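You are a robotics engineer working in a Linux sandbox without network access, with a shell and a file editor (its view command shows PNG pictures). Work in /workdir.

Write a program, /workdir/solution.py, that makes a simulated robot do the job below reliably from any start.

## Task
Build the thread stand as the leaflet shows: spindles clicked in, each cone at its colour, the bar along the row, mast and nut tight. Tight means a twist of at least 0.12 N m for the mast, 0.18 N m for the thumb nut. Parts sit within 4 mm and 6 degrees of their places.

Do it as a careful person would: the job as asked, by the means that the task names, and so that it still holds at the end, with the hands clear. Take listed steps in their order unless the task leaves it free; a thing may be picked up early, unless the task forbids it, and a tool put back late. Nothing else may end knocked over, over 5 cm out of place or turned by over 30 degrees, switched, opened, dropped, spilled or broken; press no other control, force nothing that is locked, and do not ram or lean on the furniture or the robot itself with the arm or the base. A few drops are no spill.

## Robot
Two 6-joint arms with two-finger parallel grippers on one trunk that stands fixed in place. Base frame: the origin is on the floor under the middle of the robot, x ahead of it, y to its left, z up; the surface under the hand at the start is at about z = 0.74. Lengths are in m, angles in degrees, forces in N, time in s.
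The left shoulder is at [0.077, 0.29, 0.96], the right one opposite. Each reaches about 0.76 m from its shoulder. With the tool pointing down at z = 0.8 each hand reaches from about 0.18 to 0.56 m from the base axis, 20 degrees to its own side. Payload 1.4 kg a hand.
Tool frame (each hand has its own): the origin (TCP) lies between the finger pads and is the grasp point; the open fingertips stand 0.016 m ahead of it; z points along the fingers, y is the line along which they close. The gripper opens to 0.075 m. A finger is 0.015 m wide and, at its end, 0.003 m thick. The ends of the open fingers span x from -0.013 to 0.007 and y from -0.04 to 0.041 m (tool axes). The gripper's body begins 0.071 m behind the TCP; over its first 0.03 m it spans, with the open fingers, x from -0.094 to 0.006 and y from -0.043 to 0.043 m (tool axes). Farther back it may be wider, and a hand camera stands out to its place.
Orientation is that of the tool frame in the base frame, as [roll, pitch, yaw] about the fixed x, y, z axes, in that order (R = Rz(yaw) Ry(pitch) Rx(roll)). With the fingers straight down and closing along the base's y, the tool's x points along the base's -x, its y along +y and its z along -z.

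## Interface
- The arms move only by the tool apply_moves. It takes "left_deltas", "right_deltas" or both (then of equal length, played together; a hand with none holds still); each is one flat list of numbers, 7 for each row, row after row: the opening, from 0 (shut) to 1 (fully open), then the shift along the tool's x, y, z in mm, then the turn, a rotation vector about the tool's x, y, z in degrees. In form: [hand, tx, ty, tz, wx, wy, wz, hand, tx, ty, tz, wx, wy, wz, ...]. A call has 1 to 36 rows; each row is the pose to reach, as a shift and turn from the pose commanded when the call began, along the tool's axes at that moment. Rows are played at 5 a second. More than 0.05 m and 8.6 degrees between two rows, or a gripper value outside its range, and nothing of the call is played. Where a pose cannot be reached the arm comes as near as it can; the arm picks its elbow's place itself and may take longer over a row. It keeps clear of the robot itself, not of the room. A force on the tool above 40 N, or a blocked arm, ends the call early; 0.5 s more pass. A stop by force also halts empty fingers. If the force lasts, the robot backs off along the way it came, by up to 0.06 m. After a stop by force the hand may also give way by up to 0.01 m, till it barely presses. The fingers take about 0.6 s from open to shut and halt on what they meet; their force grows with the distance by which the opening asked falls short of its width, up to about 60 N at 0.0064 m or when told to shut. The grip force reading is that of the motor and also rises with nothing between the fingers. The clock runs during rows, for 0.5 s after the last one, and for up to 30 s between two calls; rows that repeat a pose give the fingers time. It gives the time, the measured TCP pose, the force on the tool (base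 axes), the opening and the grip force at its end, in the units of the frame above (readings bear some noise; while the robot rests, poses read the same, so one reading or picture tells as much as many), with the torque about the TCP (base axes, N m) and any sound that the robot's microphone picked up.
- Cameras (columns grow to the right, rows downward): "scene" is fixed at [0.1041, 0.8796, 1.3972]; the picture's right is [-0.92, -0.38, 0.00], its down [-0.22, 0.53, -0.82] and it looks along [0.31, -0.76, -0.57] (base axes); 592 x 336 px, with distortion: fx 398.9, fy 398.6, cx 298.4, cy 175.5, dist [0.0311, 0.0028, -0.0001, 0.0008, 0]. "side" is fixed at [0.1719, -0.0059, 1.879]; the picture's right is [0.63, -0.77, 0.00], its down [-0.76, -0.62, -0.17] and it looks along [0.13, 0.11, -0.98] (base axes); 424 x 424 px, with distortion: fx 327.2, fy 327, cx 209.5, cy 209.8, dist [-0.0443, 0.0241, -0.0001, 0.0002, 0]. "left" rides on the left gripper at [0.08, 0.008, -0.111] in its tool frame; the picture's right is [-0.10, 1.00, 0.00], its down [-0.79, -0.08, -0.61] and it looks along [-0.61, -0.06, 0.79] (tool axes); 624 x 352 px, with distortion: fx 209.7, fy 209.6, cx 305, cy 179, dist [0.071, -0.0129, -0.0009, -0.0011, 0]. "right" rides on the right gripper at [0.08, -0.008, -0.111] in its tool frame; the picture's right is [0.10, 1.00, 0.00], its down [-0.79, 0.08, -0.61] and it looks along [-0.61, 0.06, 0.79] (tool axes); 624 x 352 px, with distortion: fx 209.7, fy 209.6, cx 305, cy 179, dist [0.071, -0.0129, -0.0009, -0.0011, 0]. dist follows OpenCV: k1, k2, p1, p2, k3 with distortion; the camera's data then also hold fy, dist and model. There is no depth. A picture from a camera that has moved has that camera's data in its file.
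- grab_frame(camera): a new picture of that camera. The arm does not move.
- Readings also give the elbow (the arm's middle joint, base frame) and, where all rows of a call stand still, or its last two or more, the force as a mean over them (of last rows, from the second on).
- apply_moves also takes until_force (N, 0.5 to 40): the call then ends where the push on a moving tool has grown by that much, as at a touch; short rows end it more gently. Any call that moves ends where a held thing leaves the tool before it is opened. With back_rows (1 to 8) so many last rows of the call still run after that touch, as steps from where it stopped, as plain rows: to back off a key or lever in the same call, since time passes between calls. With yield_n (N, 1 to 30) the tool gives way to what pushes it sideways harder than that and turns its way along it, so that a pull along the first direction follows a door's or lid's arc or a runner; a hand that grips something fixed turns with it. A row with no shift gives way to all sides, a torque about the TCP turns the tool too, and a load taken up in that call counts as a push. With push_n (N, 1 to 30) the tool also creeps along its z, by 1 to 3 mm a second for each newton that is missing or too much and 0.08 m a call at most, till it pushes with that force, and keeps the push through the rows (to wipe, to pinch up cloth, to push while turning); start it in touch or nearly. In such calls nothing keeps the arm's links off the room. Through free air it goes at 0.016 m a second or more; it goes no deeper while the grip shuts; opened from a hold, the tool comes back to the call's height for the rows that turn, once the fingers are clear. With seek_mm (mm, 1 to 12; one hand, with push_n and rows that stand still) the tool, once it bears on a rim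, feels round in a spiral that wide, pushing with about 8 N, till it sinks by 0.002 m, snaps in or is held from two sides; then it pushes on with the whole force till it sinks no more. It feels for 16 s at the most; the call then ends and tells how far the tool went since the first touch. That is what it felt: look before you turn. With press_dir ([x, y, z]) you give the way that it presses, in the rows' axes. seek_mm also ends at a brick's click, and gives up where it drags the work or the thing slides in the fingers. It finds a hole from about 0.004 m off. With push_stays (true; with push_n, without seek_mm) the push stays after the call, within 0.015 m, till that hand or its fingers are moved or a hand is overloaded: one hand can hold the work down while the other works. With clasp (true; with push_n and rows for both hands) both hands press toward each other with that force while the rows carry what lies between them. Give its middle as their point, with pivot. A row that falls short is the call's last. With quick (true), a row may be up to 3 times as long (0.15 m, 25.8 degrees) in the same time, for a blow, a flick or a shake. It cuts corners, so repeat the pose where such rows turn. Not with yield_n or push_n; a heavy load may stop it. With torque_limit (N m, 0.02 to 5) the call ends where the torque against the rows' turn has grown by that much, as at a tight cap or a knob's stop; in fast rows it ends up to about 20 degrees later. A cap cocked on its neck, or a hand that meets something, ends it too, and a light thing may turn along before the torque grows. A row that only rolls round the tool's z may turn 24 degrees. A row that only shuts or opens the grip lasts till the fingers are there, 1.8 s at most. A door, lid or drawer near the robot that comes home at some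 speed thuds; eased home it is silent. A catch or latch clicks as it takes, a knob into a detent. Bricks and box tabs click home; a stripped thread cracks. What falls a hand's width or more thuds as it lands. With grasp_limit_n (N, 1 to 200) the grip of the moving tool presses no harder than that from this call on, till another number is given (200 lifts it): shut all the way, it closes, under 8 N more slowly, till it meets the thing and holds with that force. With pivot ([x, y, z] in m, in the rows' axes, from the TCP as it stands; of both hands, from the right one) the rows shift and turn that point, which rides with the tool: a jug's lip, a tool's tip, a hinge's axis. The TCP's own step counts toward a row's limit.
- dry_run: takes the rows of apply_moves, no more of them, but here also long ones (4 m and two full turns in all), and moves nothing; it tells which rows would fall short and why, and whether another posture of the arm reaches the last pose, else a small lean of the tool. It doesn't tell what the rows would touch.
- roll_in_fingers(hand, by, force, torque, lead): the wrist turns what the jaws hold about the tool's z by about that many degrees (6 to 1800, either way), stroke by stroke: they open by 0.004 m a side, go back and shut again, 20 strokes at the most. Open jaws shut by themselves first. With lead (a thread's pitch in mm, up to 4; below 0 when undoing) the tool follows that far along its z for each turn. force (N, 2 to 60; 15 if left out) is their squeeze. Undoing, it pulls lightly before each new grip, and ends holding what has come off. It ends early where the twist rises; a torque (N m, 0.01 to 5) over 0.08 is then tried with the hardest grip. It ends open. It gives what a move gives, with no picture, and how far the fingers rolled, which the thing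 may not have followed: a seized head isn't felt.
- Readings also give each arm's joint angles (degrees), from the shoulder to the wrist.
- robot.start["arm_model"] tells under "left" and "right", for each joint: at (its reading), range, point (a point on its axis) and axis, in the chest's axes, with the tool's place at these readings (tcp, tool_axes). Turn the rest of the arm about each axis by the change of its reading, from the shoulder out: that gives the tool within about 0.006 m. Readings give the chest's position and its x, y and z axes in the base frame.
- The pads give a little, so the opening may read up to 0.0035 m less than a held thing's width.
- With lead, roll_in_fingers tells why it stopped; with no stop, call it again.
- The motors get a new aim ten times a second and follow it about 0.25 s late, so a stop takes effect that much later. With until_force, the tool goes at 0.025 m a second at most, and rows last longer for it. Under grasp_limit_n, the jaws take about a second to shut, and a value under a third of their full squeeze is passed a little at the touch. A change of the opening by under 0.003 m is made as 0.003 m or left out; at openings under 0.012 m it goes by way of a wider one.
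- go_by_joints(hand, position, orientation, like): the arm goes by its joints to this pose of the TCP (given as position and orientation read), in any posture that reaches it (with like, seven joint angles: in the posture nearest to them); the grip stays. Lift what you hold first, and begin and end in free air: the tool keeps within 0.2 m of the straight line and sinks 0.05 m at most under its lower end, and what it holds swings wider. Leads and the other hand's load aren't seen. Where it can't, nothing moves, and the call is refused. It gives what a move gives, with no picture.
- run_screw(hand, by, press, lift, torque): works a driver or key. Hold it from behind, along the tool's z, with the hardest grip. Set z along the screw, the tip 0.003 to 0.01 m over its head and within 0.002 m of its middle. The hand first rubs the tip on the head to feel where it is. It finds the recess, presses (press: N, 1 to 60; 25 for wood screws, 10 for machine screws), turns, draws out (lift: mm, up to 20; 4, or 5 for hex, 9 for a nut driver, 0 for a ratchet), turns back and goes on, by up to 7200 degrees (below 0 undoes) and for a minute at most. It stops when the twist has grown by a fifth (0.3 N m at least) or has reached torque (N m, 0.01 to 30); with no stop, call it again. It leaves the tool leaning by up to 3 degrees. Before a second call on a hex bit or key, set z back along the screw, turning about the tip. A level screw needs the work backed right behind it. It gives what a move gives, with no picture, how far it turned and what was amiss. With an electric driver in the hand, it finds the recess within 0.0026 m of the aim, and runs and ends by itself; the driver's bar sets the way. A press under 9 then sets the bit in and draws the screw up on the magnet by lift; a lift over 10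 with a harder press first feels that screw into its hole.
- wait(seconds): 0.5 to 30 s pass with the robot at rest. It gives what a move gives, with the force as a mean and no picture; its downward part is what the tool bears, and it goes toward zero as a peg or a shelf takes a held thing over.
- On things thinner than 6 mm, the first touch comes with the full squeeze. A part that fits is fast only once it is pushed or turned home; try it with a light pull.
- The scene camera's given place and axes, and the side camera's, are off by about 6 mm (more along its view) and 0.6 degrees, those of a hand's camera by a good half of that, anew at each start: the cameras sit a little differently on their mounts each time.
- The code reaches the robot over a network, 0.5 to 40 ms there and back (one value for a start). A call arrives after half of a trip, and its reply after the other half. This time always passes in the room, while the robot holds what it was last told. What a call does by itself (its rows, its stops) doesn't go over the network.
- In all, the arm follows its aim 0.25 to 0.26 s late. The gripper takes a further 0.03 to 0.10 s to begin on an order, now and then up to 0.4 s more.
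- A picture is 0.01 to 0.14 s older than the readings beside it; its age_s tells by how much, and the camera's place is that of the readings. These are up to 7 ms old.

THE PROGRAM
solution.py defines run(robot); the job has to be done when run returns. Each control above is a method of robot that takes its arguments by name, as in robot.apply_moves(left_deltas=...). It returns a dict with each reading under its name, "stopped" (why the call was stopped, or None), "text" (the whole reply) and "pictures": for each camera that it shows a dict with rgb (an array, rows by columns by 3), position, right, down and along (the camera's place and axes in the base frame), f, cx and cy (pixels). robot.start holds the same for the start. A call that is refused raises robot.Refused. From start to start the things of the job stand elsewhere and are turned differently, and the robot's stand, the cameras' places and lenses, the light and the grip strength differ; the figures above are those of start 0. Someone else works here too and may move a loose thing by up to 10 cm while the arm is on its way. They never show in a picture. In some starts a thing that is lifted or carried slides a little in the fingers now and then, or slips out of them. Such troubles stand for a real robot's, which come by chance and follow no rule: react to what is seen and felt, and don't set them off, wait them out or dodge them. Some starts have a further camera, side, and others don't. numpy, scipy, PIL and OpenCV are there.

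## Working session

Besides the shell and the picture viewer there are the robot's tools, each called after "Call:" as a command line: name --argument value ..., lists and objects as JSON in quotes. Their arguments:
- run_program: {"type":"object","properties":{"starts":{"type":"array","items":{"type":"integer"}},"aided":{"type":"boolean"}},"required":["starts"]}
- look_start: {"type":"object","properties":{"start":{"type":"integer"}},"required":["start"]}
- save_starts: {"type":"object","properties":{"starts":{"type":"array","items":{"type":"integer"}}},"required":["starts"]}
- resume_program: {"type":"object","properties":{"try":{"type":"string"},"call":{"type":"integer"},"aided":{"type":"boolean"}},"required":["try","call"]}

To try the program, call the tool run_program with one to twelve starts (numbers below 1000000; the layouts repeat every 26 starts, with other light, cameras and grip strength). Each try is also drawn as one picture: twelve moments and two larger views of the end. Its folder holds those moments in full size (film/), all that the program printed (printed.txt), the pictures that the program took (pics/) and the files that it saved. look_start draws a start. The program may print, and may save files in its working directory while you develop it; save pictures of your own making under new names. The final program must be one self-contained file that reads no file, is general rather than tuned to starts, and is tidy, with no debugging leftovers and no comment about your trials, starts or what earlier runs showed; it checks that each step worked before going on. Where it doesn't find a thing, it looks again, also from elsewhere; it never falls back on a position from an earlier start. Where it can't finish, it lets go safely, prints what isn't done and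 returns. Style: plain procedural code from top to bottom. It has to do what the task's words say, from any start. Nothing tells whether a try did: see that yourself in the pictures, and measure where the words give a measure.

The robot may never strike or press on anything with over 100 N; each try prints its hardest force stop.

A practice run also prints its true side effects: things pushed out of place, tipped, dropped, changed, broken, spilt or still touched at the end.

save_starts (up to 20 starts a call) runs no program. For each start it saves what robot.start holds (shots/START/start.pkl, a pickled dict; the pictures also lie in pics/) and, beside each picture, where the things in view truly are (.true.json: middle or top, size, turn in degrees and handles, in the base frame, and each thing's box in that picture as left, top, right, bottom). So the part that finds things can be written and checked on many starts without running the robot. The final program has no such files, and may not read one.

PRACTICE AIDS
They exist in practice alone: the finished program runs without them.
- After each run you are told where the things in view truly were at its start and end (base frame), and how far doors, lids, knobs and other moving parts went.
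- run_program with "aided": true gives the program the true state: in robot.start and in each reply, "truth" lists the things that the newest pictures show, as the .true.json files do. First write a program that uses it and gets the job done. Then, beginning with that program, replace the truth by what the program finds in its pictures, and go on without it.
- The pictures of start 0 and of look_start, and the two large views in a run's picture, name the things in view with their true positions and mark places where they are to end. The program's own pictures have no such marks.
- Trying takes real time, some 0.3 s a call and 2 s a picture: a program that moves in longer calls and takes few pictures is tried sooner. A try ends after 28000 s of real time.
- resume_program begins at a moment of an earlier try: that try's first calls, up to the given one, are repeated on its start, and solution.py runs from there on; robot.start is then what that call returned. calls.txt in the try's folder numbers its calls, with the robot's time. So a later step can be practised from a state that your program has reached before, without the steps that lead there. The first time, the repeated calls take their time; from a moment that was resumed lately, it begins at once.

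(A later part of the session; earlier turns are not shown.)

```bash
cd /workdir; sed -n 1,290p src/i_steps.py
```

```text
# ---------------------------------------------------------------- taking and setting down

# Doubts about a pose, along and about the thing's own axes.
STANDING = np.array([8 * MM, 8 * MM, 3 * MM, 0.4 * DEG, 0.4 * DEG, 3 * DEG])
SEATED = np.array([0.4 * MM, 0.4 * MM, 0.7 * MM, 0.35 * DEG, 0.35 * DEG, 2 * DEG])
SETTLING = np.array([0.7 * MM, 0.7 * MM, 4 * MM, 1.5 * DEG, 1.5 * DEG, 4 * DEG])
HELD = np.array([2 * MM, 0.4 * MM, 1.3 * MM, 0.6 * DEG, 2 * DEG, 0.7 * DEG])


def doubt_of(thing):
    """The doubt about a thing's pose; it grows where the thing has been seen to have given way."""
    if thing.parent is None:
        return FALLEN if lies(thing) else STANDING
    if not hasattr(thing.parent, 'kind'):
        return np.hypot(HELD, thing.slack * [1, 0, 1, 0, 1, 0] / 1.5)
    return SEATED if thing.home or thing.kind in RODS else np.hypot(SETTLING, thing.slack * [0, 0, 1, 1, 1, 0] / 1.5)


def measure(arm, views, things, reach=9):
    """Fits things to pictures, with the arm as it stood for the last one; returns the support for the last thing."""
    stance = views[-1].stances[arm.name]
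    newest = [view for view in views if view.stances[arm.name] is stance]
    sightings = [(view, [thing for thing in things if thing is not arm.load or view.stances[arm.name] is stance])
                 for view in views]
    free = [(thing.slack, doubt_of(thing)) for thing in things] + [(thing.bias, 0.3) for thing in things]
    free += [(view.stances[view.arm.name].play, PLAY * (1 if view.arm is arm else 5)) for view in views
             if view.stances[view.arm.name] is not stance]
    found = fit(sightings, free, (reach, 4, 2.5, 1.5, 1.5))
    say('   borne', ' '.join('%s %s' % (t.kind, '/'.join('%.2f' % support(found, t, v) for v in newest)) for t in things))  # DEV
    first = things[0]
    if first.parent is None and (np.linalg.norm(first.slack[:3]) > 0.018 or things[1:] and best_support(found, first, newest) < 0.3):
        raise Setback(f'the {first.kind} is not where it was')
    return best_support(found, things[-1], newest)


def try_poses(part, views, entry, values):
    """Fits a part again with one entry of its slack started at each of these values, and keeps the likeliest pose."""
    now, trials = part.slack.copy(), []
    for value in (now[entry], *values):
        part.slack[:], part.slack[entry] = now, value
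        score = merit(fit([(view, [part]) for view in views], [(part.slack, doubt_of(part))], (3, 2, 1.5)))
        trials.append((score if trials else max(score, 0) + 1.5 * len(views), part.slack.copy()))
    part.slack[:] = max(trials, key=lambda trial: trial[0])[1]
    if np.abs(part.slack[entry] - now[entry]) > (3 * MM if entry < 3 else 3 * DEG): say('  POSE JUMPS', entry, now[:3] * 1000, now[3:] / DEG, part.slack[:3] * 1000, part.slack[3:] / DEG, np.array([t[0] for t in trials]))  # DEV


def follow_slide(part, views):
    try_poses(part, views, 2, np.arange(0, -29, -4) * MM)


def follow_swing(part, views):
    try_poses(part, views, 4, np.arange(-7, 8) * (2 if part.kind in RODS + ('bar',) else 7) * DEG)


def carriers_of(part):
    """What a part stands on, from the table up."""
    if part.parent is world.base:
        return [world.base] + [thing for thing in stack_at(part.place) if thing is not part]
    return [part.parent] if part.parent else []


def sight(arm, part, views, least, reach=9):
    """Adds a picture to the views and locates a part in them; after several setbacks less of it has to show."""
    views.append(look(arm))
    if measure(arm, views[-3:], carriers_of(part) + [part], reach) < least / (1 + (world.setbacks > 2)):
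        raise Setback(f'the {part.kind} is not where it was')


def row_heading(kind, row, yaw):
    """A heading, turned into line with a row where the part has to lie along it."""
    return yaw + (yaw_of(frame(row)[1]) - yaw + np.pi / 2) % np.pi - np.pi / 2 if kind == 'bar' or lies(row) else yaw


def go_to(arm, place, R, opening=None):
    q, ok = solve(arm, place, R)
    if not ok:
        raise Setback(f'the place is beyond the reach of the {arm.name} arm')
    park(other_arm(arm))
    travel(arm, q, opening)


def reach_for(part, grip, yaw, hover):
    """Brings the open fingers round a part, correcting by sight on the way down."""
    arm, views = grip.arm, []

    def goal(rise):
        return tool_for(grip.stand, upright_foot(part, grip), row_heading(part.kind, part, yaw), way_in(grip, rise))

    go_to(arm, *goal(hover), grip.opening)
    sight(arm, part, views, 0.35, 18)
    say('  at hover', (tool_pose(arm)[0] - goal(hover)[0]) * 1000)  # DEV
    slide(arm, *goal(0.03))
    sight(arm, part, views, 0.2)
    say('  at 30', (tool_pose(arm)[0] - goal(0.03)[0]) * 1000)  # DEV
    for _ in range(3):
        settle_at(arm, *goal(0.0), step=4 * MM)
        sight(arm, part, views, 0)
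        say('  at 0', (tool_pose(arm)[0] - goal(0.0)[0]) * 1000, root_of(part).slack[:3] * 1000)  # DEV
        if np.linalg.norm(tool_pose(arm)[0] - goal(0.0)[0]) < 1.8 * MM:
            break
    return views


def has_hold(arm, kind):
    return abs(arm.width + 0.7 * MM - PARTS[kind].width) < 4 * MM


def grasp(arm, kind):
    set_fingers(arm, 0, PARTS[kind].force)
    if not has_hold(arm, kind):
        set_fingers(arm, PARTS[kind].opening)
        raise Setback(f'the fingers did not close on the {kind}')


def attach(part, grip):
    """From now on the part rides with the tool, lined up between the pads."""
    (p, R, _), (p_tool, R_tool, _) = frame(part), frame(grip.arm)
    across = np.array([0.0, 1.0, 0.0])
    axis = unit(R_tool.T @ R[:, 2] * (1 - across))
    part.parent, part.R = grip.arm, np.array([np.cross(across, axis), across, axis]).T
    part.place = R_tool.T @ (p + R[:, 2] * grip.at - p_tool) * (1 - across) - axis * grip.at
    part.pivot, part.slack[:] = (grip.at + 5 * MM * (not grip.sense)) * UP, 0
    grip.arm.load = part


def take_hold(part, grip):
    """Closes the fingers on a part; returns the heading with which they hold it."""
    arm, yaw, carriers = grip.arm, picking(part, grip)[1], carriers_of(part)
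    say('TAKE', part.kind, part.colour, arm.name, 'sense %d at %.0f pitch %.0f lean %.0f draw %.0f yaw %.0f' % (grip.sense, grip.at * 1000, grip.pitch / DEG, grip.lean / DEG, grip.draw * 1000, yaw / DEG))  # DEV
    reach_for(part, grip, yaw, PARTS[part.kind].hover)
    grasp(arm, part.kind)
    attach(part, grip)
    if carriers:
        level(carriers[0])
    world.heard.clear()
    return yaw


def take(part, grip):
    """Lifts a part and measures how it sits in the fingers."""
    part.origin = make_thing(part.kind, *frame(part)[:2])
    arm, yaw = grip.arm, take_hold(part, grip)
    p, R = tool_pose(arm)
    slide(arm, p + posed(yaw, 0) @ (way_in(grip, PARTS[part.kind].hover) - way_in(grip, 0.0)), R)
    views = [look(arm)]
    measure(arm, views, [part], 14)
    follow_slide(part, views)
    if grip.sense:
        follow_swing(part, views)
    measure(arm, views, [part], 4)
    if not has_hold(arm, part.kind):
        raise Setback(f'the {part.kind} did not come along')
    say('  held', arm.width, part.slack[:3] * 1000, part.slack[3:] / DEG)  # DEV


def let_go(part, place, R, parent=None):
    """Opens the fingers, and notes where the part is expected to be."""
    arm = part.parent
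    set_fingers(arm, min(WIDEST, PARTS[part.kind].width + 14 * MM))
    put(part, place, R, parent)
    part.pivot, part.entered, arm.load = np.zeros(3), False, None


def rise(arm, height):
    """Lifts the hand straight up, as far as it reaches."""
    (p, R), heights = tool_pose(arm), np.linspace(0, height, 9)
    reached = np.cumprod(solve(arm, p + above(heights[1:]), R, arm.q)[1]).sum()
    if reached:
        slide(arm, p + heights[reached] * UP, R)


def spots_for(part, wanted):
    """Where a held part may be left: on the wanted spot, standing elsewhere if it can stand, or on its side."""
    if wanted and (lies(wanted) or part.kind not in RODS):
        yield wanted
    if part.kind not in RODS:
        yield from free_spots(part, False)
    if part.kind in LYING:
        yield from free_spots(part, True)


def set_down(part, wanted):
    """Sets the held part down on a spot, or on another one if the hand has no room there, feeling for the ground."""
    arm, data = part.parent, PARTS[part.kind]
    for spot in spots_for(part, wanted):
        foot, sense = place_of(spot), lies(spot) * (1 if hold_of(part)[1][0, 2] < 0 else -1)
        yaws = headings(arm, part.kind, foot, spot, sense)
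        cost, yaw = best(column_costs(arm, tip_over(hold_of(part), -sense, 0), foot, yaws,
                                      above([5 * MM, 0.025, 0.05, data.hover]), data.width + 16 * MM), yaws)
        if np.isfinite(cost):
            break
    else:
        part.tries, part.spot = 0, None
        raise Setback(f'there is no room to set the {part.kind} down')

    def goal(rise):
        return tool_for(tip_over(hold_of(part), -sense, 0), foot + rise * UP, yaw)

    say('SET DOWN', part.kind, foot * 1000, 'sense', sense, 'yaw %.0f' % (yaw / DEG))  # DEV
    go_to(arm, *goal(data.hover))
    views = [look(arm)]
    follow_slide(part, views)
    follow_swing(part, views)
    settle_at(arm, *goal(0.018))
    slide(arm, *goal(-6 * MM), step=2 * MM, free=False)
    say('  down', (place_of(part) - foot) * 1000, arm.wrench)  # DEV
    let_go(part, foot, spot.R if sense else posed(yaw, 0))
    rise(arm, data.hover)


# ---------------------------------------------------------------- putting parts on their seats

GAP = 5 * MM
# Offsets along and across the heading that are tried till a part goes in.
SEARCH = np.array([(-0.3, 0), (-1.6, 0), (-0.3, 0), (1, 0), (-0.9, 1.3), (-0.9, -1.3), (-2.9, 0), (0.5, 1.3), (0.5, -1.3),
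                   (2.3, 0)]) * MM
STEERING = [1, 3, 4]
TIGHT = {'mast': 0.12, 'nut': 0.18}


def on_axis(seat, height):
    """The point at a height over the table on the axis of a seat, or of the rod that stands in it."""
    if not stack_at(seat):
        return on_base(seat, height)
    rod = next(thing for thing in stack_at(seat) if thing.kind in RODS)
    p, R, _ = frame(rod)
    return p + R[:, 2] * (height - rod.place[2])


def post_watcher(part, seat):
    """Takes the other hand to where its camera sees the seat from the side; returns the arms that can look."""
    arm, rim = part.parent, on_axis(seat, PARTS[part.kind].rim)
    watcher = other_arm(arm)
    q, eyes = viewpoints(watcher, rim, [0.2, 0.25, 0.32, 0.4], [15, 28, 42], [-30, 0, 30], 0.03)
    sights = eyes - rim
    worth = np.linalg.norm(np.cross(unit(sights), unit(place_of(arm.camera) - rim)), axis=1) ** 2 / np.linalg.norm(sights, axis=1)
    worth *= np.abs(np.cross(unit(sights), frame(part)[1][:, 0])[:, 2]) + 0.5
    blockers = [blocker for blocker in screens(watcher, stances_now())
                if not any(blocker[0] is thing for thing in [part] + stack_at(seat))]
    points = rim + above([0.002, 0.012, 0.024])
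    clear = [k for k in np.argsort(-worth)[:80] if not hidden(points, eyes[k], blockers).any()]
    for k in clear[:3]:
        try:
            travel(watcher, q[k], WIDEST)
            say('  watcher', sights[k] * 1000, 'merit %.1f' % worth[k], len(q))  # DEV
            return [arm, watcher]
        except Setback as setback:
            print(f'a view is left out: {setback}')
    return [arm]


def observe(part, seat, lookers, earlier):
    """Measures the held part and its seat; returns where the rim is."""
    arm, things = part.parent, [world.base] + stack_at(seat) + [part]
    views = [look(looker) for looker in lookers]
    borne = measure(arm, earlier + views, things, 9 if earlier else 16)
    if not earlier:
        follow_slide(part, views)
    if not earlier or borne < 0.5:
        follow_swing(part, views)
        borne = measure(arm, earlier + views, things, 4)
    if not has_hold(arm, part.kind):
        raise Setback(f'the {part.kind} has left the fingers')
    if borne < 0.3:
        raise Miss(f'the {part.kind} is not made out in the fingers')
    earlier += views[:1] * (not earlier)
    return on_axis(seat, PARTS[part.kind].rim)


def steering(part, target):
    """Splits the way from the held part's foot to a target into turns of the shoulder and of two wrist joints.

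    Also gives the way that the shoulder takes it for each metre that it rises, and how far aside from that each
    turn of the wrist takes it.
    """
    arm, foot = part.parent, place_of(part)
    _, _, axes, points = chain(arm, arm.q + arm.zero)
    motions = jacobian(foot - arm.shift, axes, points)[:3, STEERING]
    turns, slope = np.linalg.solve(motions, target - foot), motions[:, 0] / motions[2, 0]
    aside = (motions[:, 1:] - np.outer(slope, motions[2, 1:])) * turns[1:]
    return SimpleNamespace(turns=turns, slope=slope, gap=-turns[0] * motions[2, 0], asides=np.linalg.norm(aside, axis=0),
                           miss=np.linalg.norm(aside.sum(1)))


def steer(part, target, tolerance):
    """Nudges the joints till, by their readings, the shoulder alone would lower the held part's foot to a target."""
    for count in range(12):
        course, change = steering(part, target), np.zeros(6)
```

```bash
cd /workdir; sed -n 290,560p src/i_steps.py; cat m_drop.py; cat src/x_dev.py
```

```text
        course, change = steering(part, target), np.zeros(6)
        needed = [(1 - GAP / course.gap) * (not 2 * MM < course.gap < 9 * MM), *(course.asides > tolerance)]
        change[STEERING] = course.turns * needed
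        if not change.any():
            break
        nudge(part.parent, change)
    say('  steered', count, course.asides * 1000, 'gap %.1f' % (course.gap * 1000), part.parent.knack[:, STEERING].ravel() / DEG)  # DEV


def line_up(part, seat, yaw, offset, lookers, earlier):
    """Steers the part's foot to just over the rim, so that the shoulder alone can lower it in; returns its target."""
    arm, tolerance = part.parent, (1.5 if part.kind == 'cone' else 0.5) * MM
    for count in range(7):
        target = observe(part, seat, lookers, earlier) + posed(yaw, 0)[:, :2] @ offset
        course, heading = steering(part, target), row_heading(part.kind, world.base, yaw)
        askew = turn_between(frame(part)[1], posed(heading, 0))[:3 if part.kind == 'bar' else 2]
        say('  way', (target - place_of(part)) * 1000, 'miss %.2f' % (course.miss * 1000), 'askew', askew / DEG, 'hold', part.slack[:3] * 1000, part.slack[3:] / DEG)  # DEV
        if course.gap > 0.015 or course.miss > 5 * MM or (np.linalg.norm(askew) > 1.6 * DEG and count < 3):
            slide(arm, *tool_for(hold_of(part), target + 9 * MM * course.slope, heading), step=4 * MM)
        elif course.miss > tolerance * (1 + 0.25 * count) or not MM < course.gap < 0.01:
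            steer(part, target, tolerance / 2)
        else:
            return target
    raise Miss(f'the {part.kind} cannot be lined up')


def dip(part, target, yaw):
    """Lowers the part past the rim by the shoulder alone, then straight down, with a light push where it sticks."""
    arm, course, change = part.parent, steering(part, target), np.zeros(6)
    change[1] = course.turns[0] * (1 + 2.5 * MM / course.gap)
    goal = tool_pose(arm)[0][2] - course.gap - PARTS[part.kind].dip
    glide(arm, arm.q + np.linspace(0, 1, 6)[1:, None] * change, free=False)
    for pushes_left in (2, 1, 0):
        p, R = tool_pose(arm)
        say('    dip', (place_of(part) - target) * 1000, arm.wrench[:3])  # DEV
        slide(arm, p + (goal - p[2]) * UP, R, step=1.5 * MM, free=False)
        if not pushes_left or tool_pose(arm)[0][2] - goal < 1.5 * MM:
            break
        say('    stuck', (place_of(part) - target) * 1000, arm.wrench[:3])  # DEV
        play(arm, [at_ease(arm, arm.q) + yield_under(arm, arm.q, posed(yaw, 0) @ [-2, 0, -6])] * 4)


def insert(part, seat):
    """Brings the held part to its seat and gets it started there."""
    arm, data, earlier = part.parent, PARTS[part.kind], []
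    level(world.base)
    cost, yaw = placing(arm, part.kind, hold_of(part), seat)
    say('ASSEMBLE', part.kind, seat[0], 'yaw %.0f cost %.1f' % (yaw / DEG, cost))  # DEV
    if np.isinf(cost):
        part.tries = np.inf
        raise Miss(f'the {part.kind} cannot be brought to its seat in this hold')
    go_to(arm, *tool_for(hold_of(part), on_axis(seat, data.rim + data.approach), yaw))
    lookers = post_watcher(part, seat)
    for _ in SEARCH:
        offset, part.dips = SEARCH[part.dips % len(SEARCH)], part.dips + 1
        target, leaning = line_up(part, seat, yaw, offset, lookers, earlier), part.slack[4]
        dip(part, target, yaw)
        way = observe(part, seat, lookers, earlier) - place_of(part)
        say('  DIPPED', part.kind, offset * 1000, way * 1000, arm.wrench[:3])  # DEV
        if way[2] > data.proof and np.hypot(*way[:2]) < (8 if part.kind == 'cone' else 3.5) * MM:
            part.entered, part.yaw = True, row_heading(part.kind, world.base, yaw)
            return
        rise(arm, max(way[2], 0) + 9 * MM)
        if abs(part.slack[4] - leaning) > 8 * DEG and part.kind not in RODS:
            part.tries = np.inf
            raise Miss(f'the {part.kind} has turned in the fingers')
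    raise Miss(f'the {part.kind} does not go in')


def height_of(part):
    return place_of(part)[2] - place_of(world.base)[2]


def lower(part, seat, height):
    """Lowers the part along its seat's axis in short stages, till it is at a height or is held up."""
    arm, now = part.parent, height_of(part)
    for stage in np.linspace(now, height, int(abs(now - height) / 0.025) + 2)[1:]:
        slide(arm, *tool_for(hold_of(part), on_axis(seat, stage), part.yaw), step=3 * MM, free=False)
        say('  lowered to %.1f' % (stage * 1000), (place_of(part) - on_axis(seat, stage)) * 1000, arm.wrench[:3])  # DEV
        if height_of(part) - stage > 5 * MM:
            break


def lowest_release(part, seat):
    """How far down the hand has room to take a part that slides along a spindle."""
    arm, data = part.parent, PARTS[part.kind]
    heights = np.linspace(data.release, data.seat, 8)
    q, ok = solve(arm, *tool_for(hold_of(part), on_axis(seat, 0) + above(heights), part.yaw))
    ok &= clearance(arm, q, data.width + 16 * MM) > 3 * MM
    return heights[max(np.cumprod(ok).sum() - 1, 0)]


def press_in(arm):
    """Pushes a spindle down harder and harder till it clicks, or till the robot stops the push."""
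    q = arm.q
    for force in (14, 21, 27, 32, 37, 42):
        if world.heard:
            break
        try:
            play(arm, [at_ease(arm, q) + yield_under(arm, q, -force * UP)] * 4)
        except Setback:
            break
        say('  press', force, arm.wrench, world.heard)  # DEV
    glide(arm, np.linspace(arm.q, q, 4)[1:], free=False)
    return bool(world.heard)


def withstands_pull(arm):
    """Pulls lightly at the held part and feels whether it stays where it is."""
    q, (p, R) = arm.q, tool_pose(arm)
    slide(arm, p + 10 * MM * UP, R, step=2 * MM, free=False)
    firm = tool_pose(arm)[0][2] - p[2] < 5 * MM
    say('  pull', (tool_pose(arm)[0] - p) * 1000, arm.wrench[:3])  # DEV
    if firm:
        glide(arm, np.linspace(arm.q, q, 4)[1:], free=False)
    return firm


def swing(arm, hold, foot, last, **how):
    """Takes the hand round a part's axis to another heading."""
    first = last + (yaw_of(tool_pose(arm)[1] @ hold[1]) - last + np.pi) % (2 * np.pi) - np.pi
    follow(arm, *tool_for(hold, foot, np.linspace(first, last, int(abs(last - first) / (6 * DEG)) + 2)[1:]), **how)


def start_thread(part, seat):
    """Turns the held part clockwise under a light push, as far as the hand has room."""
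    arm, hold, foot = part.parent, hold_of(part), on_axis(seat, height_of(part))
    yaws = part.yaw - np.arange(12) * 10 * DEG
    costs = column_costs(arm, hold, foot, yaws, above([0, 0.025]), PARTS[part.kind].opening)
    part.yaw = yaws[np.cumprod(np.isfinite(costs[1:])).sum()]
    swing(arm, hold, foot, part.yaw, force=-3 * UP, free=False)
    play(arm, [at_ease(arm, arm.q)])
    say('  first stroke %.0f' % ((yaws[0] - part.yaw) / DEG), (place_of(part) - foot) * 1000, arm.wrench)  # DEV


def fasten(part, seat):
    """Takes an entered part as far as it goes in this grip; returns whether it may be let go."""
    arm, data = part.parent, PARTS[part.kind]
    park(other_arm(arm))
    if part.kind in THREADED:
        start_thread(part, seat)
        return withstands_pull(arm)
    if part.kind == 'spindle':
        lower(part, seat, data.seat + 1.5 * MM)
        return press_in(arm) or withstands_pull(arm)
    release = lowest_release(part, seat)
    lower(part, seat, release - 1.5 * MM)
    return height_of(part) < max(release + 5 * MM, data.rim - 0.03)


def withdraw(part, seat):
    """Leaves the part on its seat and lifts the hand clear."""
    arm, data = part.parent, PARTS[part.kind]
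    clear = data.rim + data.approach - height_of(part)
    height = (data.seat + height_of(part)) / 2 if part.kind in THREADED else data.seat
    let_go(part, on_base(seat, height), frame(world.base)[1], world.base)
    part.fast = part.kind not in THREADED
    rise(arm, clear)


def find_on_seat(part, views):
    """Locates a part on the axis of its seat, also where it has stuck higher up; returns whether it is seen there."""
    arm, data, things = views[-1].arm, PARTS[part.kind], carriers_of(part) + [part]
    part.place[2], part.slack[:] = data.seat, 0
    borne = measure(arm, views, things, 12)
    if not borne > 0.4:
        part.slack[:] = 0
        try_poses(part, views, 2, np.arange(0, data.rim - data.seat, 6 * MM))
        borne = measure(arm, views, things, 4)
    level(world.base)
    say('  SEATED', part.kind, part.slack[:3] * 1000, part.slack[3:] / DEG, 'borne %.2f' % borne, [t.slack[5] / DEG for t in things if t.kind == 'bar'])  # DEV
    return borne > 0.4


def check_seated(arm, part):
    """Looks how a part sits on its seat, if need be from elsewhere; a part that isn't there counts as lost."""
    pose = None
    for looker in (None, arm, other_arm(arm)):
        views = look_closely(looker, on_base(part.seat, PARTS[part.kind].seat), 2) if looker else [look(arm)]
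        if views and find_on_seat(part, views):
            pose = part.slack.copy()
            if np.hypot(*pose[:2]) < 3 * MM and abs(pose[2]) < 4 * MM and np.abs(pose[3:]).max() < 5 * DEG:
                part.home, part.slack[:] = part.fast, 0
                return
    if pose is None:
        forget(part)
    else:
        part.slack[:] = pose


def confirm(arm, part):
    check_seated(arm, part)
    if not part.home:
        raise Setback(f'the {part.kind} does not sit on its seat')


def assemble(part, seat):
    """Brings the held part to its seat and leaves it there."""
    arm = part.parent
    if not part.entered:
        insert(part, seat)
    if not fasten(part, seat):
        part.entered = False
        rise(arm, PARTS[part.kind].rim + 0.02 - height_of(part))
        raise Miss(f'the {part.kind} has not taken hold')
    withdraw(part, seat)
    if part.fast:
        confirm(arm, part)


def seat_again(part):
    """Takes hold of a part that is on its seat but not home, and takes it the rest of the way."""
    costs = picking_costs(part)
    if np.isinf(costs.min()):
        raise Setback(f'there is no room to take the {part.kind} again')
    part.yaw, part.entered = take_hold(part, grips(part)[costs.argmin()]), True
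    assemble(part, part.seat)


def plan_strokes(part):
    """The grip, and the first and last heading, of the longest easy strokes round a threaded part."""
    options = []
    for grip in grips(part):
        yaws = bearing(grip.arm, place_of(part)) + TURNS
        costs = column_costs(grip.arm, grip.hold, on_base(MIDDLE, PARTS[part.kind].seat), yaws,
                             above([0.001, 0.02, 0.045]), grip.opening, [part])
        options += [(costs[first - span:first + 1].max() + grip.cost / 2 - 0.3 * span, grip, yaws[first], yaws[first - span])
                    for span in range(4, 15) for first in range(span, len(yaws))]
    cost, *plan = min(options, key=lambda option: option[0])
    if np.isinf(cost):
        raise Setback(f'there is no room to turn the {part.kind}')
    return plan


def stroke(part, grip, last):
    """Grips a threaded part and turns it to a heading; returns the twist with which it then resists, nan if the grip slips."""
    arm = grip.arm
    grasp(arm, part.kind)
    try:
        swing(arm, grip.hold, upright_foot(part, grip), last, free=False)
    except Setback as setback:
        if 'left the tool' not in str(setback):
            raise
    twist = arm.wrench[5] if has_hold(arm, part.kind) else np.nan
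    say('  stroke', arm.wrench, arm.width, 'z %.1f' % (part.slack[2] * 1000), world.heard)  # DEV
    set_fingers(arm, PARTS[part.kind].width + 16 * MM)
    return twist


def tighten(part):
    """Screws a part down stroke by stroke, with short ones at the end, till it has resisted twice, or once beyond doubt."""
    level(world.base)
    grip, first, last = plan_strokes(part)
    arm = grip.arm
    say('TIGHTEN', part.kind, arm.name, 'pitch %.0f from %.0f to %.0f' % (grip.pitch / DEG, first / DEG, last / DEG))  # DEV
    views, resisted, twist = reach_for(part, grip, first, 0.04), 0, 0
    for _ in range(int(10 * 2 * np.pi / (first - last))):
        twist = stroke(part, grip, last if twist < 0.13 else first - 20 * DEG)
        resisted += int(twist > TIGHT[part.kind] + 0.06) + int(twist > TIGHT[part.kind] + 0.17)
        if resisted >= 2:
            part.fast = True
            rise(arm, 0.035)
            return confirm(arm, part)
        swing(arm, grip.hold, upright_foot(part, grip), first)
        sight(arm, part, views, 0.2)
        settle_at(arm, *tool_for(grip.hold, upright_foot(part, grip), first), tolerance=1.8 * MM)
    raise Setback(f'the {part.kind} does not get tight')

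TESTS = PLAN
KIND, TILT, SEAT = TESTS[int(os.getcwd().rpartition('start')[2])]
DROP = {KIND: TILT}
DEV.patience = 3
ORDER = (['mast', 'bar', 'nut'] if KIND in ('mast', 'bar', 'nut') else ['spindle', 'dish', 'adapter', 'cone'])
ORDER = ORDER[:ORDER.index(KIND) + 1]
_move_through, _open_seats = move_through, open_seats


def open_seats(kind):
    return [s for s in _open_seats(kind) if s[0] in (0, SEATS[SEAT, 0])]


def undone():
    return [kind for kind in ORDER if open_seats(kind) or not all(t.home for t in things_of(kind) if is_placed(t))]


def move_through(arm, postures):
    part = arm.load
    if not (part and DROP.get(part.kind) is not None and part.tries == 1 and not part.spot):
        return _move_through(arm, postures)
    tilt = DROP.pop(part.kind)
    rng = np.random.default_rng(int(abs(arm.q.sum()) * 1e6))
    spots = [s for s in free_spots(part, False) if inside_table(s.place) > 0.11 and room_for(part, s.place[None], s.R)[0] > 0.035 and s.place[0] < 0.5]
    spots.sort(key=lambda s: np.linalg.norm(s.place - place_of(part)) + rng.uniform(0, 0.1))
    for s in spots:
        foot = s.place + (0.03 if tilt else 0.1) * UP
        yaws = bearing(arm, foot) + TURNS
        hold = hold_of(part)
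        hold = hold[0], hold[1] @ turn([rng.uniform(-.2, .2) * bool(tilt), -tilt * DEG, 0]).T
        costs = column_costs(arm, hold, foot, yaws, above([0, 0.02]), 0.075)
        cost, yaw = best(costs + rng.uniform(0, 3, len(costs)), yaws)
        if np.isfinite(cost):
            break
    else:
        say('NO DROP'); return _move_through(arm, postures)
    go_to(arm, *tool_for(hold, foot, yaw))
    say('DROP', part.kind, foot * 1000, 'axis', frame(part)[1][:, 2])
    arm.opening = 0.075
    play(arm, [at_ease(arm, arm.q)] * 6, grasp_limit_n=200)
    arm.load = None; rise(arm, 0.09); arm.load = part
    set_fingers(arm, 0)
    raise Setback('dev drop')


main = run


import pickle, time, traceback, io, builtins, weakref, os
np.set_printoptions(precision=2, suppress=True, linewidth=220)
PICS = {}
DEV = SimpleNamespace(on=True, echo=False, patience=5, pics=0, resume=None)


class Snap(pickle.Pickler):
    def persistent_id(self, obj):
        e = PICS.get(id(obj))
        if e and e[1]() is obj: return e[0]
        if obj is world.robot: return 'robot'


def dev_snapshot(tag, *what):
    if DEV.on:
        f = io.BytesIO(); Snap(f).dump((world, what))
        with open('log.pkl', 'ab') as o: pickle.dump((tag, getattr(world, 'calls', 0), f.getvalue()), o)


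def dev_resume(robot):
    pass


def flush():
    say('cpu', time.process_time())


def dev_reply(r):
    world.calls = getattr(world, 'calls', 0) + 1
    t = ' | '.join(l for l in r['text'].split('\n') if not l.startswith(('left_', 'right_', 'chest', 'clock')) and 'joints allow' not in l)
    if DEV.on:
        with open('moves.pkl', 'ab') as o: pickle.dump((world.calls, [(a.aim, a.q, a.wrench, a.width, a.lag.copy()) for a in world.arms]), o)
    if r['stopped'] or 'reach' in t or 'heard' in t:
        say('!!', t[:200])


def dev_look(view, reply):
    world.calls = view.call = getattr(world, 'calls', 0) + 1
    view.truth = reply.get('truth')
    PICS[id(view.rgb)] = (DEV.pics, weakref.ref(view.rgb)); DEV.pics += 1
    if view.truth and DEV.on:
        with open('truth.pkl', 'ab') as o: pickle.dump((world.calls, view.truth), o)


def say(*a):
    line = '%4d %6.1f ' % (getattr(world, 'calls', 0), getattr(world, 'clock', 0)) + ' '.join(str(x) for x in a)
    if DEV.on:
        with open('log.txt', 'a') as o: o.write(line + '\n')
    if DEV.echo: builtins.print(line)


def print(*a):
    say('PRINT', *a)
```

```bash
cd /workdir; cat src/e_sight.py src/c_motion.py
```

```text
# ---------------------------------------------------------------- pictures, and fitting outlines to them

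PLAY = np.array([0.15, 0.05, 0.05, 0.08, 0.2, 0.2]) * DEG
FINGER_EDGE = np.array([(-37.4, 1.3, -20), (-7.1, -0.1, 14.2), (4.6, 0.3, 16.2), (5.7, 2.6, 15.7), (5.8, 7.5, -11.8),
                        (5.9, 17, -35)]) * MM

# How red, green and blue step up from outside an edge to inside it; all zero where either way is possible.
STEPS = {'any': (0, 0, 0), 'dark': (-0.35, -0.35, -0.3), 'bright': (0.3, 0.3, 0.4), 'plate': (1, 0, -0.3),
         'wood': (1, 0, -0.8), 'brass': (0.6, 0.4, -1), 'yellow': (0.5, 0.5, -1), 'orange': (1, -0.5, -0.5),
         'teal': (-1, 0.5, 0.5), 'purple': (0.5, -1.2, 0.7)}
LABEL_STEPS = [(0.2, 0.2, -1), (0.5, -0.2, -0.8), (-1, 0, 0), (0, -1, 0)]

# Flat rectangles: step, middle x and y, half length, half width, height.
RECTANGLES = {
    'base': [(STEPS['plate'], 0, 0, 179.2, 49.6, 13)] + [
        (step, x, -39.3, 17.85, 6.85, 13) for step, x in zip(LABEL_STEPS, (-140, -56, 56, 140))],
    'rack': [(STEPS['wood'], 0, 0, 115, 30, 22)],
    'bar': [(STEPS['bright'], 0, 0, 158, 9, 8)]}
# Round bodies: step, radius and height below, radius and height above, which ends show, middle x and y.
ROUNDS = {
    'base': [('dark', 3.85, 28.5, 3.85, 28.5, 'both', x, 5.2) for x in (-140, -56, 0, 56, 140)],
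    'bar': [('dark', 3.5, 8, 3.5, 8, 'both', 0, 0)] + [('dark', 2, 8.5, 2, 8.5, 'both', x, 0) for x in (-140, -56, 56, 140)],
    'spindle': [('any', 3.5, 18, 3.5, 96.5, 'top', 0, 0), ('any', 6.3, 15, 6.3, 15, 'both', 0, 0),
                ('any', 3.6, 0.3, 3.6, 10, 'foot', 0, 0)],
    'mast': [('dark', 10.5, 185, 10.5, 211, 'both', 0, 0), ('any', 5.5, 24, 5.5, 180, '', 0, 0),
             ('any', 3, 215, 3, 229.5, 'top', 0, 0), ('any', 9.8, 11, 9.8, 17.8, 'both', 0, 0),
             ('any', 3.5, 0.3, 3.5, 9.5, 'foot', 0, 0)],
    'dish': [('dark', 33, 0, 33, 4, 'both', 0, 0)],
    'adapter': [('any', 17.5, 0, 14.5, 42, 'both', 0, 0), ('dark', 4, 42, 4, 42, 'both', 0, 0)],
    'cone': [('colour', 30.5, 8, 25, 103, 'both', 0, 0), ('dark', 12.3, 113, 12.3, 113, 'both', 0, 0)],
    'nut': [('brass', 12.2, 5, 12.2, 16, 'both', 0, 0), ('brass', 7, 0, 7, 4, 'foot', 0, 0), ('dark', 2.8, 16, 2.8, 16, 'both', 0, 0)]}


def mount_camera(arm):
    picture = world.robot.start['pictures'][arm.name]
    p, R, _, _ = chain(arm, arm.q)
    left, _, right = np.linalg.svd(np.array([picture['right'], picture['down'], picture['along']]).T)
    arm.camera = make_thing('camera', R.T @ (picture['position'] - p), R.T @ left @ right, arm)
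    arm.focal = np.array([picture['f'], picture.get('fy', picture['f'])])
    arm.centre = np.array([picture['cx'], picture['cy']])
    arm.dist = np.array(picture.get('dist', np.zeros(5)))
    arm.gain = np.ones(3) / 150


def stances_now():
    return {arm.name: arm.stance for arm in world.arms}


def look(arm):
    reply = world.robot.grab_frame(camera=arm.name)
    view = SimpleNamespace(arm=arm, rgb=reply['pictures'][arm.name]['rgb'], stances=stances_now())
    dev_look(view, reply)  # DEV
    return view


def image_of(view):
    """The picture with the light and the colour cast evened out."""
    return (view.rgb * view.arm.gain).astype(np.float32)


def project(arm, points):
    """Pixels of points given in the camera's axes."""
    x, y = np.moveaxis(points[..., :2] / np.maximum(points[..., 2:], 0.2 * np.linalg.norm(points, axis=-1, keepdims=True)), -1, 0)
    k1, k2, p1, p2, _ = arm.dist
    r2 = np.minimum(x * x + y * y, 3.5)
    k = 1 + k1 * r2 + k2 * r2 * r2
    return np.stack([x * k + 2 * p1 * x * y + p2 * (r2 + 2 * x * x),
                     y * k + p1 * (r2 + 2 * y * y) + 2 * p2 * x * y], -1) * arm.focal + arm.centre


def sample(image, pixels):
    return cv2.remap(image, pixels.astype(np.float32), None, cv2.INTER_LINEAR, borderMode=cv2.BORDER_REPLICATE)


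def edge_piece(points, inside, step, eye):
    """Resamples a polyline every few pixels: rows of point, direction, a point inside the shape, colour step, weight."""
    along = np.r_[0, np.cumsum(np.linalg.norm(np.diff(unit(points - eye), axis=0), axis=1))]
    count = int(np.clip(along[-1] / 0.016, 2, 36))
    at = (np.arange(count) + 0.5)[:, None] / count * along[-1] + [-1e-4, 1e-4]
    before, after = np.stack([np.interp(at.T, along, column) for column in points.T], -1)
    return np.hstack([(before + after) / 2, unit(after - before), np.tile([*inside, *step, 1 / (1 + 0.1 * count)], (count, 1))])


def outline(thing, eye):
    """The edges that a thing shows to an eye, both in the thing's own axes."""
    pieces = []
    if thing.kind.startswith('finger'):
        edge = FINGER_EDGE * [1, 1 if thing.kind == 'finger+' else -1, 1]
        pieces += [edge_piece(edge[i:i + 2], edge[[0, 2, 5]].mean(0), STEPS['dark'], eye) for i in range(5)]
    for step, *size in RECTANGLES.get(thing.kind, []):
        x, y, length, width, z = np.array(size) * MM
        corners = [x, y, z] + np.array([[-1, -1, 0], [1, -1, 0], [1, 1, 0], [-1, 1, 0], [-1, -1, 0]]) * [length, width, 0]
        pieces += [edge_piece(np.linspace(a, b, 12), (x, y, z), step, eye) for a, b in zip(corners, corners[1:])]
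    for step, r0, z0, r1, z1, ends, x, y in ROUNDS.get(thing.kind, []):
        step = STEPS[thing.colour if step == 'colour' else step]
        r0, z0, r1, z1, x, y = np.array([r0, z0, r1, z1, x, y]) * MM
        heading = np.arctan2(eye[1] - y, eye[0] - x)
        radius_at_eye = r0 + (r1 - r0) * (eye[2] - z0) / max(z1 - z0, MM)
        half = np.arccos(np.clip(radius_at_eye / np.hypot(eye[0] - x, eye[1] - y), -0.95, 0.95))
        near, far = heading + np.linspace(-half, half, 17), heading + np.linspace(half, 2 * np.pi - half, 17)
        foot, top = (np.c_[x + r * np.cos(a), y + r * np.sin(a), np.full(17, z)] for r, z, a in (
            (r0, z0, near if eye[2] > z0 else far), (r1, z1, far if eye[2] > z1 else near)))
        lines = [foot] * (ends in ('foot', 'both')) + [top] * (ends in ('top', 'both'))
        if z1 - z0 > 5 * MM:
            lines += [np.linspace([x + r0 * np.cos(a), y + r0 * np.sin(a), z0],
                                  [x + r1 * np.cos(a), y + r1 * np.sin(a), z1], 12) for a in near[[0, -1]]]
        pieces += [edge_piece(line, (x, y, (z0 + z1) / 2), step, eye) for line in lines]
    return np.vstack(pieces)


def fingers_of(arm, width):
    return [make_thing(kind, [0, side * width / 2, 0], parent=arm) for kind, side in (('finger+', 1), ('finger-', -1))]


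def screens(arm, stances):
    """All that may stand in the way of this arm's camera, with its pose at these stances."""
    things = [thing for thing in world.things if thing.kind not in ('zone', 'leaflet')]
    things += [world.ledge, make_thing('palm', np.zeros(3), parent=other_arm(arm))]
    for each in world.arms:
        things += fingers_of(each, stances[each.name].width)
    return [(thing, *frame(thing, stances)[:2]) for thing in things]


def hidden(points, eye, blockers, owner=None):
    """Which points cannot be seen from the eye; the thing that they belong to counts a little smaller."""
    covered = np.zeros(len(points), bool)
    stop = 1 - 6 * MM / np.linalg.norm(points - eye, axis=1)
    for thing, p, R in blockers:
        origin, rays = (eye - p) @ R, (points - eye) @ R
        margin = -0.8 * MM if thing is owner else 1.2 * MM
        for shape in SOLIDS[thing.kind]:
            rate = rays @ shape.planes[:, :3].T + 1e-12
            crossing = (margin - shape.planes[:, 3] - shape.planes[:, :3] @ origin) / rate
            covered |= np.where(rate < 0, crossing, 0).max(1) < np.minimum(np.where(rate > 0, crossing, 1).min(1), stop)
    return covered


def visible_edges(view, thing, blockers):
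    """A thing's edges in a picture: pixel, outward normal, colour step, and how twists shift them along the normal."""
    eye, axes, camera_levers = frame(view.arm.camera, view.stances)
    p, R, levers = frame(thing, view.stances)
    edges = outline(thing, (eye - p) @ R)
    points = edges[:, :3] @ R.T + p
    seen = (points - eye) @ axes
    pixels = project(view.arm, seen)
    ok = (pixels > 3).all(1) & (pixels < np.array(view.rgb.shape[1::-1]) - 4).all(1) & (seen[:, 2] > 0.03)
    if not thing.kind.startswith('finger'):
        ok[ok] = ~hidden(points[ok], eye, blockers, thing)
    edges, points, seen, pixels = edges[ok], points[ok], seen[ok], pixels[ok]
    slopes = (project(view.arm, seen[:, None] + 1e-5 * axes) - pixels[:, None]) / 1e-5
    normals = unit(np.einsum('nk,nkp->np', edges[:, 3:6] @ R.T, slopes))[:, ::-1] * [1, -1]
    pull = np.einsum('nkp,np->nk', slopes, normals)
    outward = np.sign((pull * ((edges[:, :3] - edges[:, 6:9]) @ R.T)).sum(1))[:, None]
    pull = pull * outward
    return SimpleNamespace(view=view, thing=thing, pixels=pixels, normals=normals * outward, steps=edges[:, 9:12],
                           weights=edges[:, 12], plain=ok.sum() > min(30, len(ok) / 3), rows=np.c_[pull, np.cross(points, pull)],
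                           levers=levers + [(vector, -twists) for vector, twists in camera_levers])


def contrast(change, steps):
    signed = np.einsum('nsc,nc->ns', change, steps)
    return np.where(steps.any(1)[:, None], signed, 0.6 * np.linalg.norm(change, axis=2))


def nearest_edges(image, edges, reach):
    """How far along its normal each edge truly lies, and how sure that is."""
    places = np.arange(-reach - 1.5, reach + 1.51, 0.5)
    line = edges.pixels[:, None] + edges.normals[:, None] * places[:, None]
    across = edges.normals[:, None, ::-1] * [0.8, -0.8]
    colours = (sample(image, line - across) + sample(image, line) + sample(image, line + across)) / 3
    strength = contrast((colours[:, :-4] + colours[:, 1:-3] - colours[:, 3:-1] - colours[:, 4:]) / 2, edges.steps)
    middle = strength[:, 1:-1]
    peak = (middle >= strength[:, :-2]) & (middle > strength[:, 2:])
    best = np.argmax(peak * np.sqrt(np.clip(middle, 0, 0.4)) * (1 - 0.5 * (places[3:-3] / reach) ** 2), axis=1)
    row = np.arange(len(best))
    a, b, c = (strength[row, best + k] for k in range(3))
    offset = places[3:-3][best] + 0.25 * (c - a) / np.maximum(2 * b - a - c, 1e-6)
    sureness = peak[row, best] * np.clip((b - 0.02) / 0.06, 0, 1)
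    return np.where(sureness > 0, offset, 0), sureness


def best_shift(image, group, reach):
    """The shift in the picture that lays these edges on the most contrast."""
    pixels, normals, steps = (np.vstack([getattr(edges, name) for edges in group]) for name in ('pixels', 'normals', 'steps'))
    stride, gap = (1, 1.2) if reach < 20 else (2, 2)
    shifts = np.mgrid[-reach:reach + 1:stride, -reach:reach + 1:stride].reshape(2, -1).T
    moved = pixels[:, None] + shifts
    change = sample(image, moved - gap * normals[:, None]) - sample(image, moved + gap * normals[:, None])
    score = np.sqrt(np.clip(contrast(change, steps) - 0.02, 0, 0.25)).sum(0)
    return shifts[np.argmax(score * (1 - 0.12 * (shifts ** 2).sum(1) / reach ** 2))]


def root_of(thing):
    return root_of(thing.parent) if hasattr(thing.parent, 'kind') else thing


def fit(sightings, free, reaches=(12, 4, 2.5, 1.5, 1.5)):
    """Adjusts the free vectors, each given with its doubt, till the things' outlines lie on the pictures' edges.

    sightings are pairs of a view and the things to look for in it. A reach over 6 pixels shifts whole outlines.
    Returns the edges, each with how well the picture bears it out.
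    """
    if len(reaches) > 3 or len(free) > 1: dev_snapshot('fit', sightings, free, reaches)  # DEV
    free = list({id(vector): (vector, doubt) for vector, doubt in free}.values())
    ends = np.cumsum([0] + [len(vector) for vector, _ in free])
    columns = {id(vector): slice(a, b) for (vector, _), a, b in zip(free, ends, ends[1:])}
    firmness = 1 / np.concatenate([np.broadcast_to(doubt, len(vector)) for vector, doubt in free]) ** 2
    images = [image_of(view) for view, _ in sightings]
    for reach in reaches:
        found = []
        for (view, things), image in zip(sightings, images):
            blockers = screens(view.arm, view.stances)
            seen = [edges for edges in (visible_edges(view, thing, blockers) for thing in things) if len(edges.pixels)]
            shifts = {}
            for edges in seen:
                root = root_of(edges.thing)
                if reach <= 6:
                    edges.offset, edges.sureness = nearest_edges(image, edges, reach)
                    continue
                if id(root) not in shifts:
                    shifts[id(root)] = best_shift(image, [e for e in seen if root_of(e.thing) is root], reach)
                edges.offset, edges.sureness = edges.normals @ shifts[id(root)], np.full(len(edges.pixels), 0.03)
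            found += seen
        if not found:
            return []
        for edges in found:
            edges.offset = edges.offset - edges.thing.bias[0]
            edges.slopes = np.zeros((len(edges.rows), ends[-1]))
            for vector, effect in [(v, edges.rows @ twists) for v, twists in edges.levers] + [(edges.thing.bias, 1.0)]:
                if id(vector) in columns:
                    edges.slopes[:, columns[id(vector)]] += effect
        slopes = np.vstack([edges.slopes for edges in found])
        offsets = np.concatenate([edges.offset for edges in found])
        sureness = np.concatenate([edges.sureness * edges.weights for edges in found])
        now = np.concatenate([vector for vector, _ in free])
        change = np.zeros(len(now))
        for spread in np.array([2, 1, 0.5, 0.3, 0.3]) * reach:
            weighted = slopes.T * (sureness / 0.7 ** 2 / (1 + ((offsets - slopes @ change) / spread) ** 2))
            change = np.linalg.solve(weighted @ slopes + np.diag(firmness), weighted @ offsets - firmness * now)
        for vector, _ in free:
            vector += change[columns[id(vector)]]
    for edges in found:
        edges.borne = edges.sureness * (np.abs(edges.offset - edges.slopes @ change) < 0.8)
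    return found


def support(found, thing, view=None):
    """The share of a thing's visible outline that the pictures bear out."""
    borne = [edges.borne for edges in found if edges.thing is thing and (view is None or edges.view is view)]
    return sum(b.sum() for b in borne) / (sum(len(b) for b in borne) + 6)


def merit(found):
    """How far the edges that are borne out outweigh those that are not."""
    return sum((edges.borne - 0.4) @ edges.weights for edges in found)


def best_support(found, thing, views):
    """The support for a thing in the best of these pictures; nan if it is hidden in all of them."""
    return max((support(found, thing, edges.view) for edges in found
                if edges.thing is thing and edges.plain and any(edges.view is view for view in views)), default=np.nan)


# ---------------------------------------------------------------- motion

FRICTION = np.array([0.55, 0.45, 1.12, 1.45, 1.05, 0.95]) * DEG
FRICTION_PER_SAG = np.array([0, 1.23, 0, 0, 0, 0])
BIAS = np.array([0, -0.2, -0.17, 0, 0, 0]) * DEG
STIFFNESS = np.array([80, 80, 80, 18, 18, 18.0])


def note(reply):
    for arm in world.arms:
        take_readings(arm, reply)
    world.heard += [sound for sound in ('snap', 'click') if sound in reply['text'].partition('heard')[2]]
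    world.clock = reply['clock']  # DEV
    dev_reply(reply)  # DEV


def resync(arm):
    """Makes the commanded pose the measured one."""
    p, R, _, _ = chain(arm, arm.q)
    aim = arm.q.copy()
    try:
        note(world.robot.go_by_joints(
            hand=arm.name, position=p.tolist(), like=np.insert(aim / DEG, 2, 0).tolist(),
            orientation=Rotation.from_matrix(R).as_euler('xyz', degrees=True).tolist()))
        arm.aim = aim
    except world.robot.Refused as refusal:
        print(f'the {arm.name} arm keeps its aim: {refusal}')


def play(arm, commands, **limits):
    """Sends joint commands as rows of tool moves, with the fingers at arm.opening."""
    commands = np.vstack([arm.aim, commands])
    p, R, _, _ = chain(arm, commands)
    counts = np.maximum(np.linalg.norm(np.diff(p, axis=0), axis=1) / 0.046,
                        np.linalg.norm(turn_between(R[:-1], R[1:]), axis=1) / (8.2 * DEG)).astype(int) + 1
    commands = np.vstack([np.linspace(a, b, n + 1)[1:] for a, b, n in zip(commands, commands[1:], counts)])
    for part in np.array_split(commands, (len(commands) + 35) // 36):
        p0, R0, _, _ = chain(arm, arm.aim)
        p, R, _, _ = chain(arm, part)
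        rows = np.c_[np.full(len(part), np.clip(arm.opening / WIDEST, 0, 1)), (p - p0) @ R0 / MM,
                     Rotation.from_matrix(R0.T @ R).as_rotvec(degrees=True)]
        reply = world.robot.apply_moves(**{arm.name + '_deltas': rows.ravel().tolist()}, **limits)
        note(reply)
        arm.aim = part[-1]
        if reply['stopped'] or 'out of reach' in reply['text']:
            arm.aim = arm.q.copy() if reply['stopped'] else arm.aim
            resync(arm)
            raise Setback(reply['stopped'] or f'the {arm.name} arm fell short')


def leads(arm, q):
    """How far the command has to be from each joint to move it down, and to move it up."""
    friction = FRICTION + FRICTION_PER_SAG * np.abs(sag(arm, q))
    return BIAS - friction + arm.lag[0], BIAS + friction + arm.lag[1]


def at_ease(arm, q):
    """The command under which the arm rests at q without pressing on anything."""
    return q + np.mean(leads(arm, q), axis=0)


def yield_under(arm, q, force):
    """How far the joints' springs have to be wound for the tool to exert this force."""
    p, _, axes, points = chain(arm, q)
    return force @ jacobian(p, axes, points)[..., :3, :] / STIFFNESS


def glide(arm, path, force=np.zeros(3), free=True, hold=2):
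    """Follows a joint path with the command leading by each joint's friction, which free moves keep learning."""
    path = np.atleast_2d(path)
    steps = np.diff(np.vstack([arm.q, path]), axis=0)
    moving = np.abs(steps).sum(0) > 0.05 * DEG
    down, up = leads(arm, path)
    wound = yield_under(arm, path, force)
    commands = path + wound + np.where(moving, np.where(steps > 0, up, down), (down + up) / 2)
    play(arm, [commands[0] - steps[0], *commands] + [commands[-1]] * hold + [at_ease(arm, path[-1]) + wound[-1]])
    if free:
        joints = np.flatnonzero(moving)
        arm.lag[(steps[-1, joints] > 0).astype(int), joints] += 0.3 * (path[-1] - arm.q)[joints]
        arm.lag = np.clip(arm.lag, -0.8 * DEG, 0.8 * DEG)


def follow(arm, place, R, **how):
    """Takes the tool through a row of nearby poses."""
    path, ok = solve(arm, place, R, arm.q)
    if not ok.all():
        raise Setback(f'the way is beyond the reach of the {arm.name} arm')
    glide(arm, path, **how)


def slide(arm, place, R, step=6 * MM, **how):
    """Moves the tool along a straight line."""
    p0, R0 = tool_pose(arm)
    swing = turn_between(R0, R)
    count = int(max(np.linalg.norm(place - p0), 0.1 * np.linalg.norm(swing)) / step) + 1
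    share = np.linspace(0, 1, count + 1)[1:, None]
    follow(arm, p0 + (place - p0) * share, turn(swing * share) @ R0, **how)


def settle_at(arm, place, R, tolerance=1.2 * MM, step=6 * MM):
    """Slides to a pose in free air, and again while the readings are off."""
    for _ in range(4):
        slide(arm, place, R, step)
        if np.linalg.norm(tool_pose(arm)[0] - place) < tolerance:
            break


def nudge(arm, change):
    """Moves single joints by a little while friction holds the others, and learns how much lead that takes."""
    goal, sense = arm.q + change, np.sign(change)
    ways = (change > 0).astype(int), np.arange(6)
    down, up = leads(arm, arm.q)
    resting = at_ease(arm, goal)
    play(arm, [resting + sense * ((up - down) / 2 + arm.knack[ways])] * 4 + [resting])
    short = sense * (goal - arm.q)
    stuck = short > 0.7 * np.abs(change)
    arm.knack[ways] += np.clip(0.4 * short, np.where(stuck, 0.07, -0.15) * DEG, 0.15 * DEG)
    arm.knack = np.clip(arm.knack, -0.8 * DEG, 0.8 * DEG)


def set_fingers(arm, opening, force=200):
    arm.opening = opening
    play(arm, [at_ease(arm, arm.q)] * (4 if force == 200 else 8), grasp_limit_n=force)


def move_through(arm, postures):
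    """Goes from posture to posture, easing in and out of each."""
    path = []
    for a, b in zip([arm.q] + postures, postures):
        p, R, _, _ = chain(arm, np.linspace(a, b, 9))
        count = int(max(np.linalg.norm(np.diff(p, axis=0), axis=1).sum() / 0.028,
                        np.linalg.norm(turn_between(R[:-1], R[1:]), axis=1).sum() / (5 * DEG),
                        np.abs(b - a).max() / (5 * DEG))) + 2
        share = np.linspace(0, 1, count + 1)[1:, None]
        path.append(a + (b - a) * (share - 0.08 * np.sin(2 * np.pi * share)))
    glide(arm, np.vstack(path))
```

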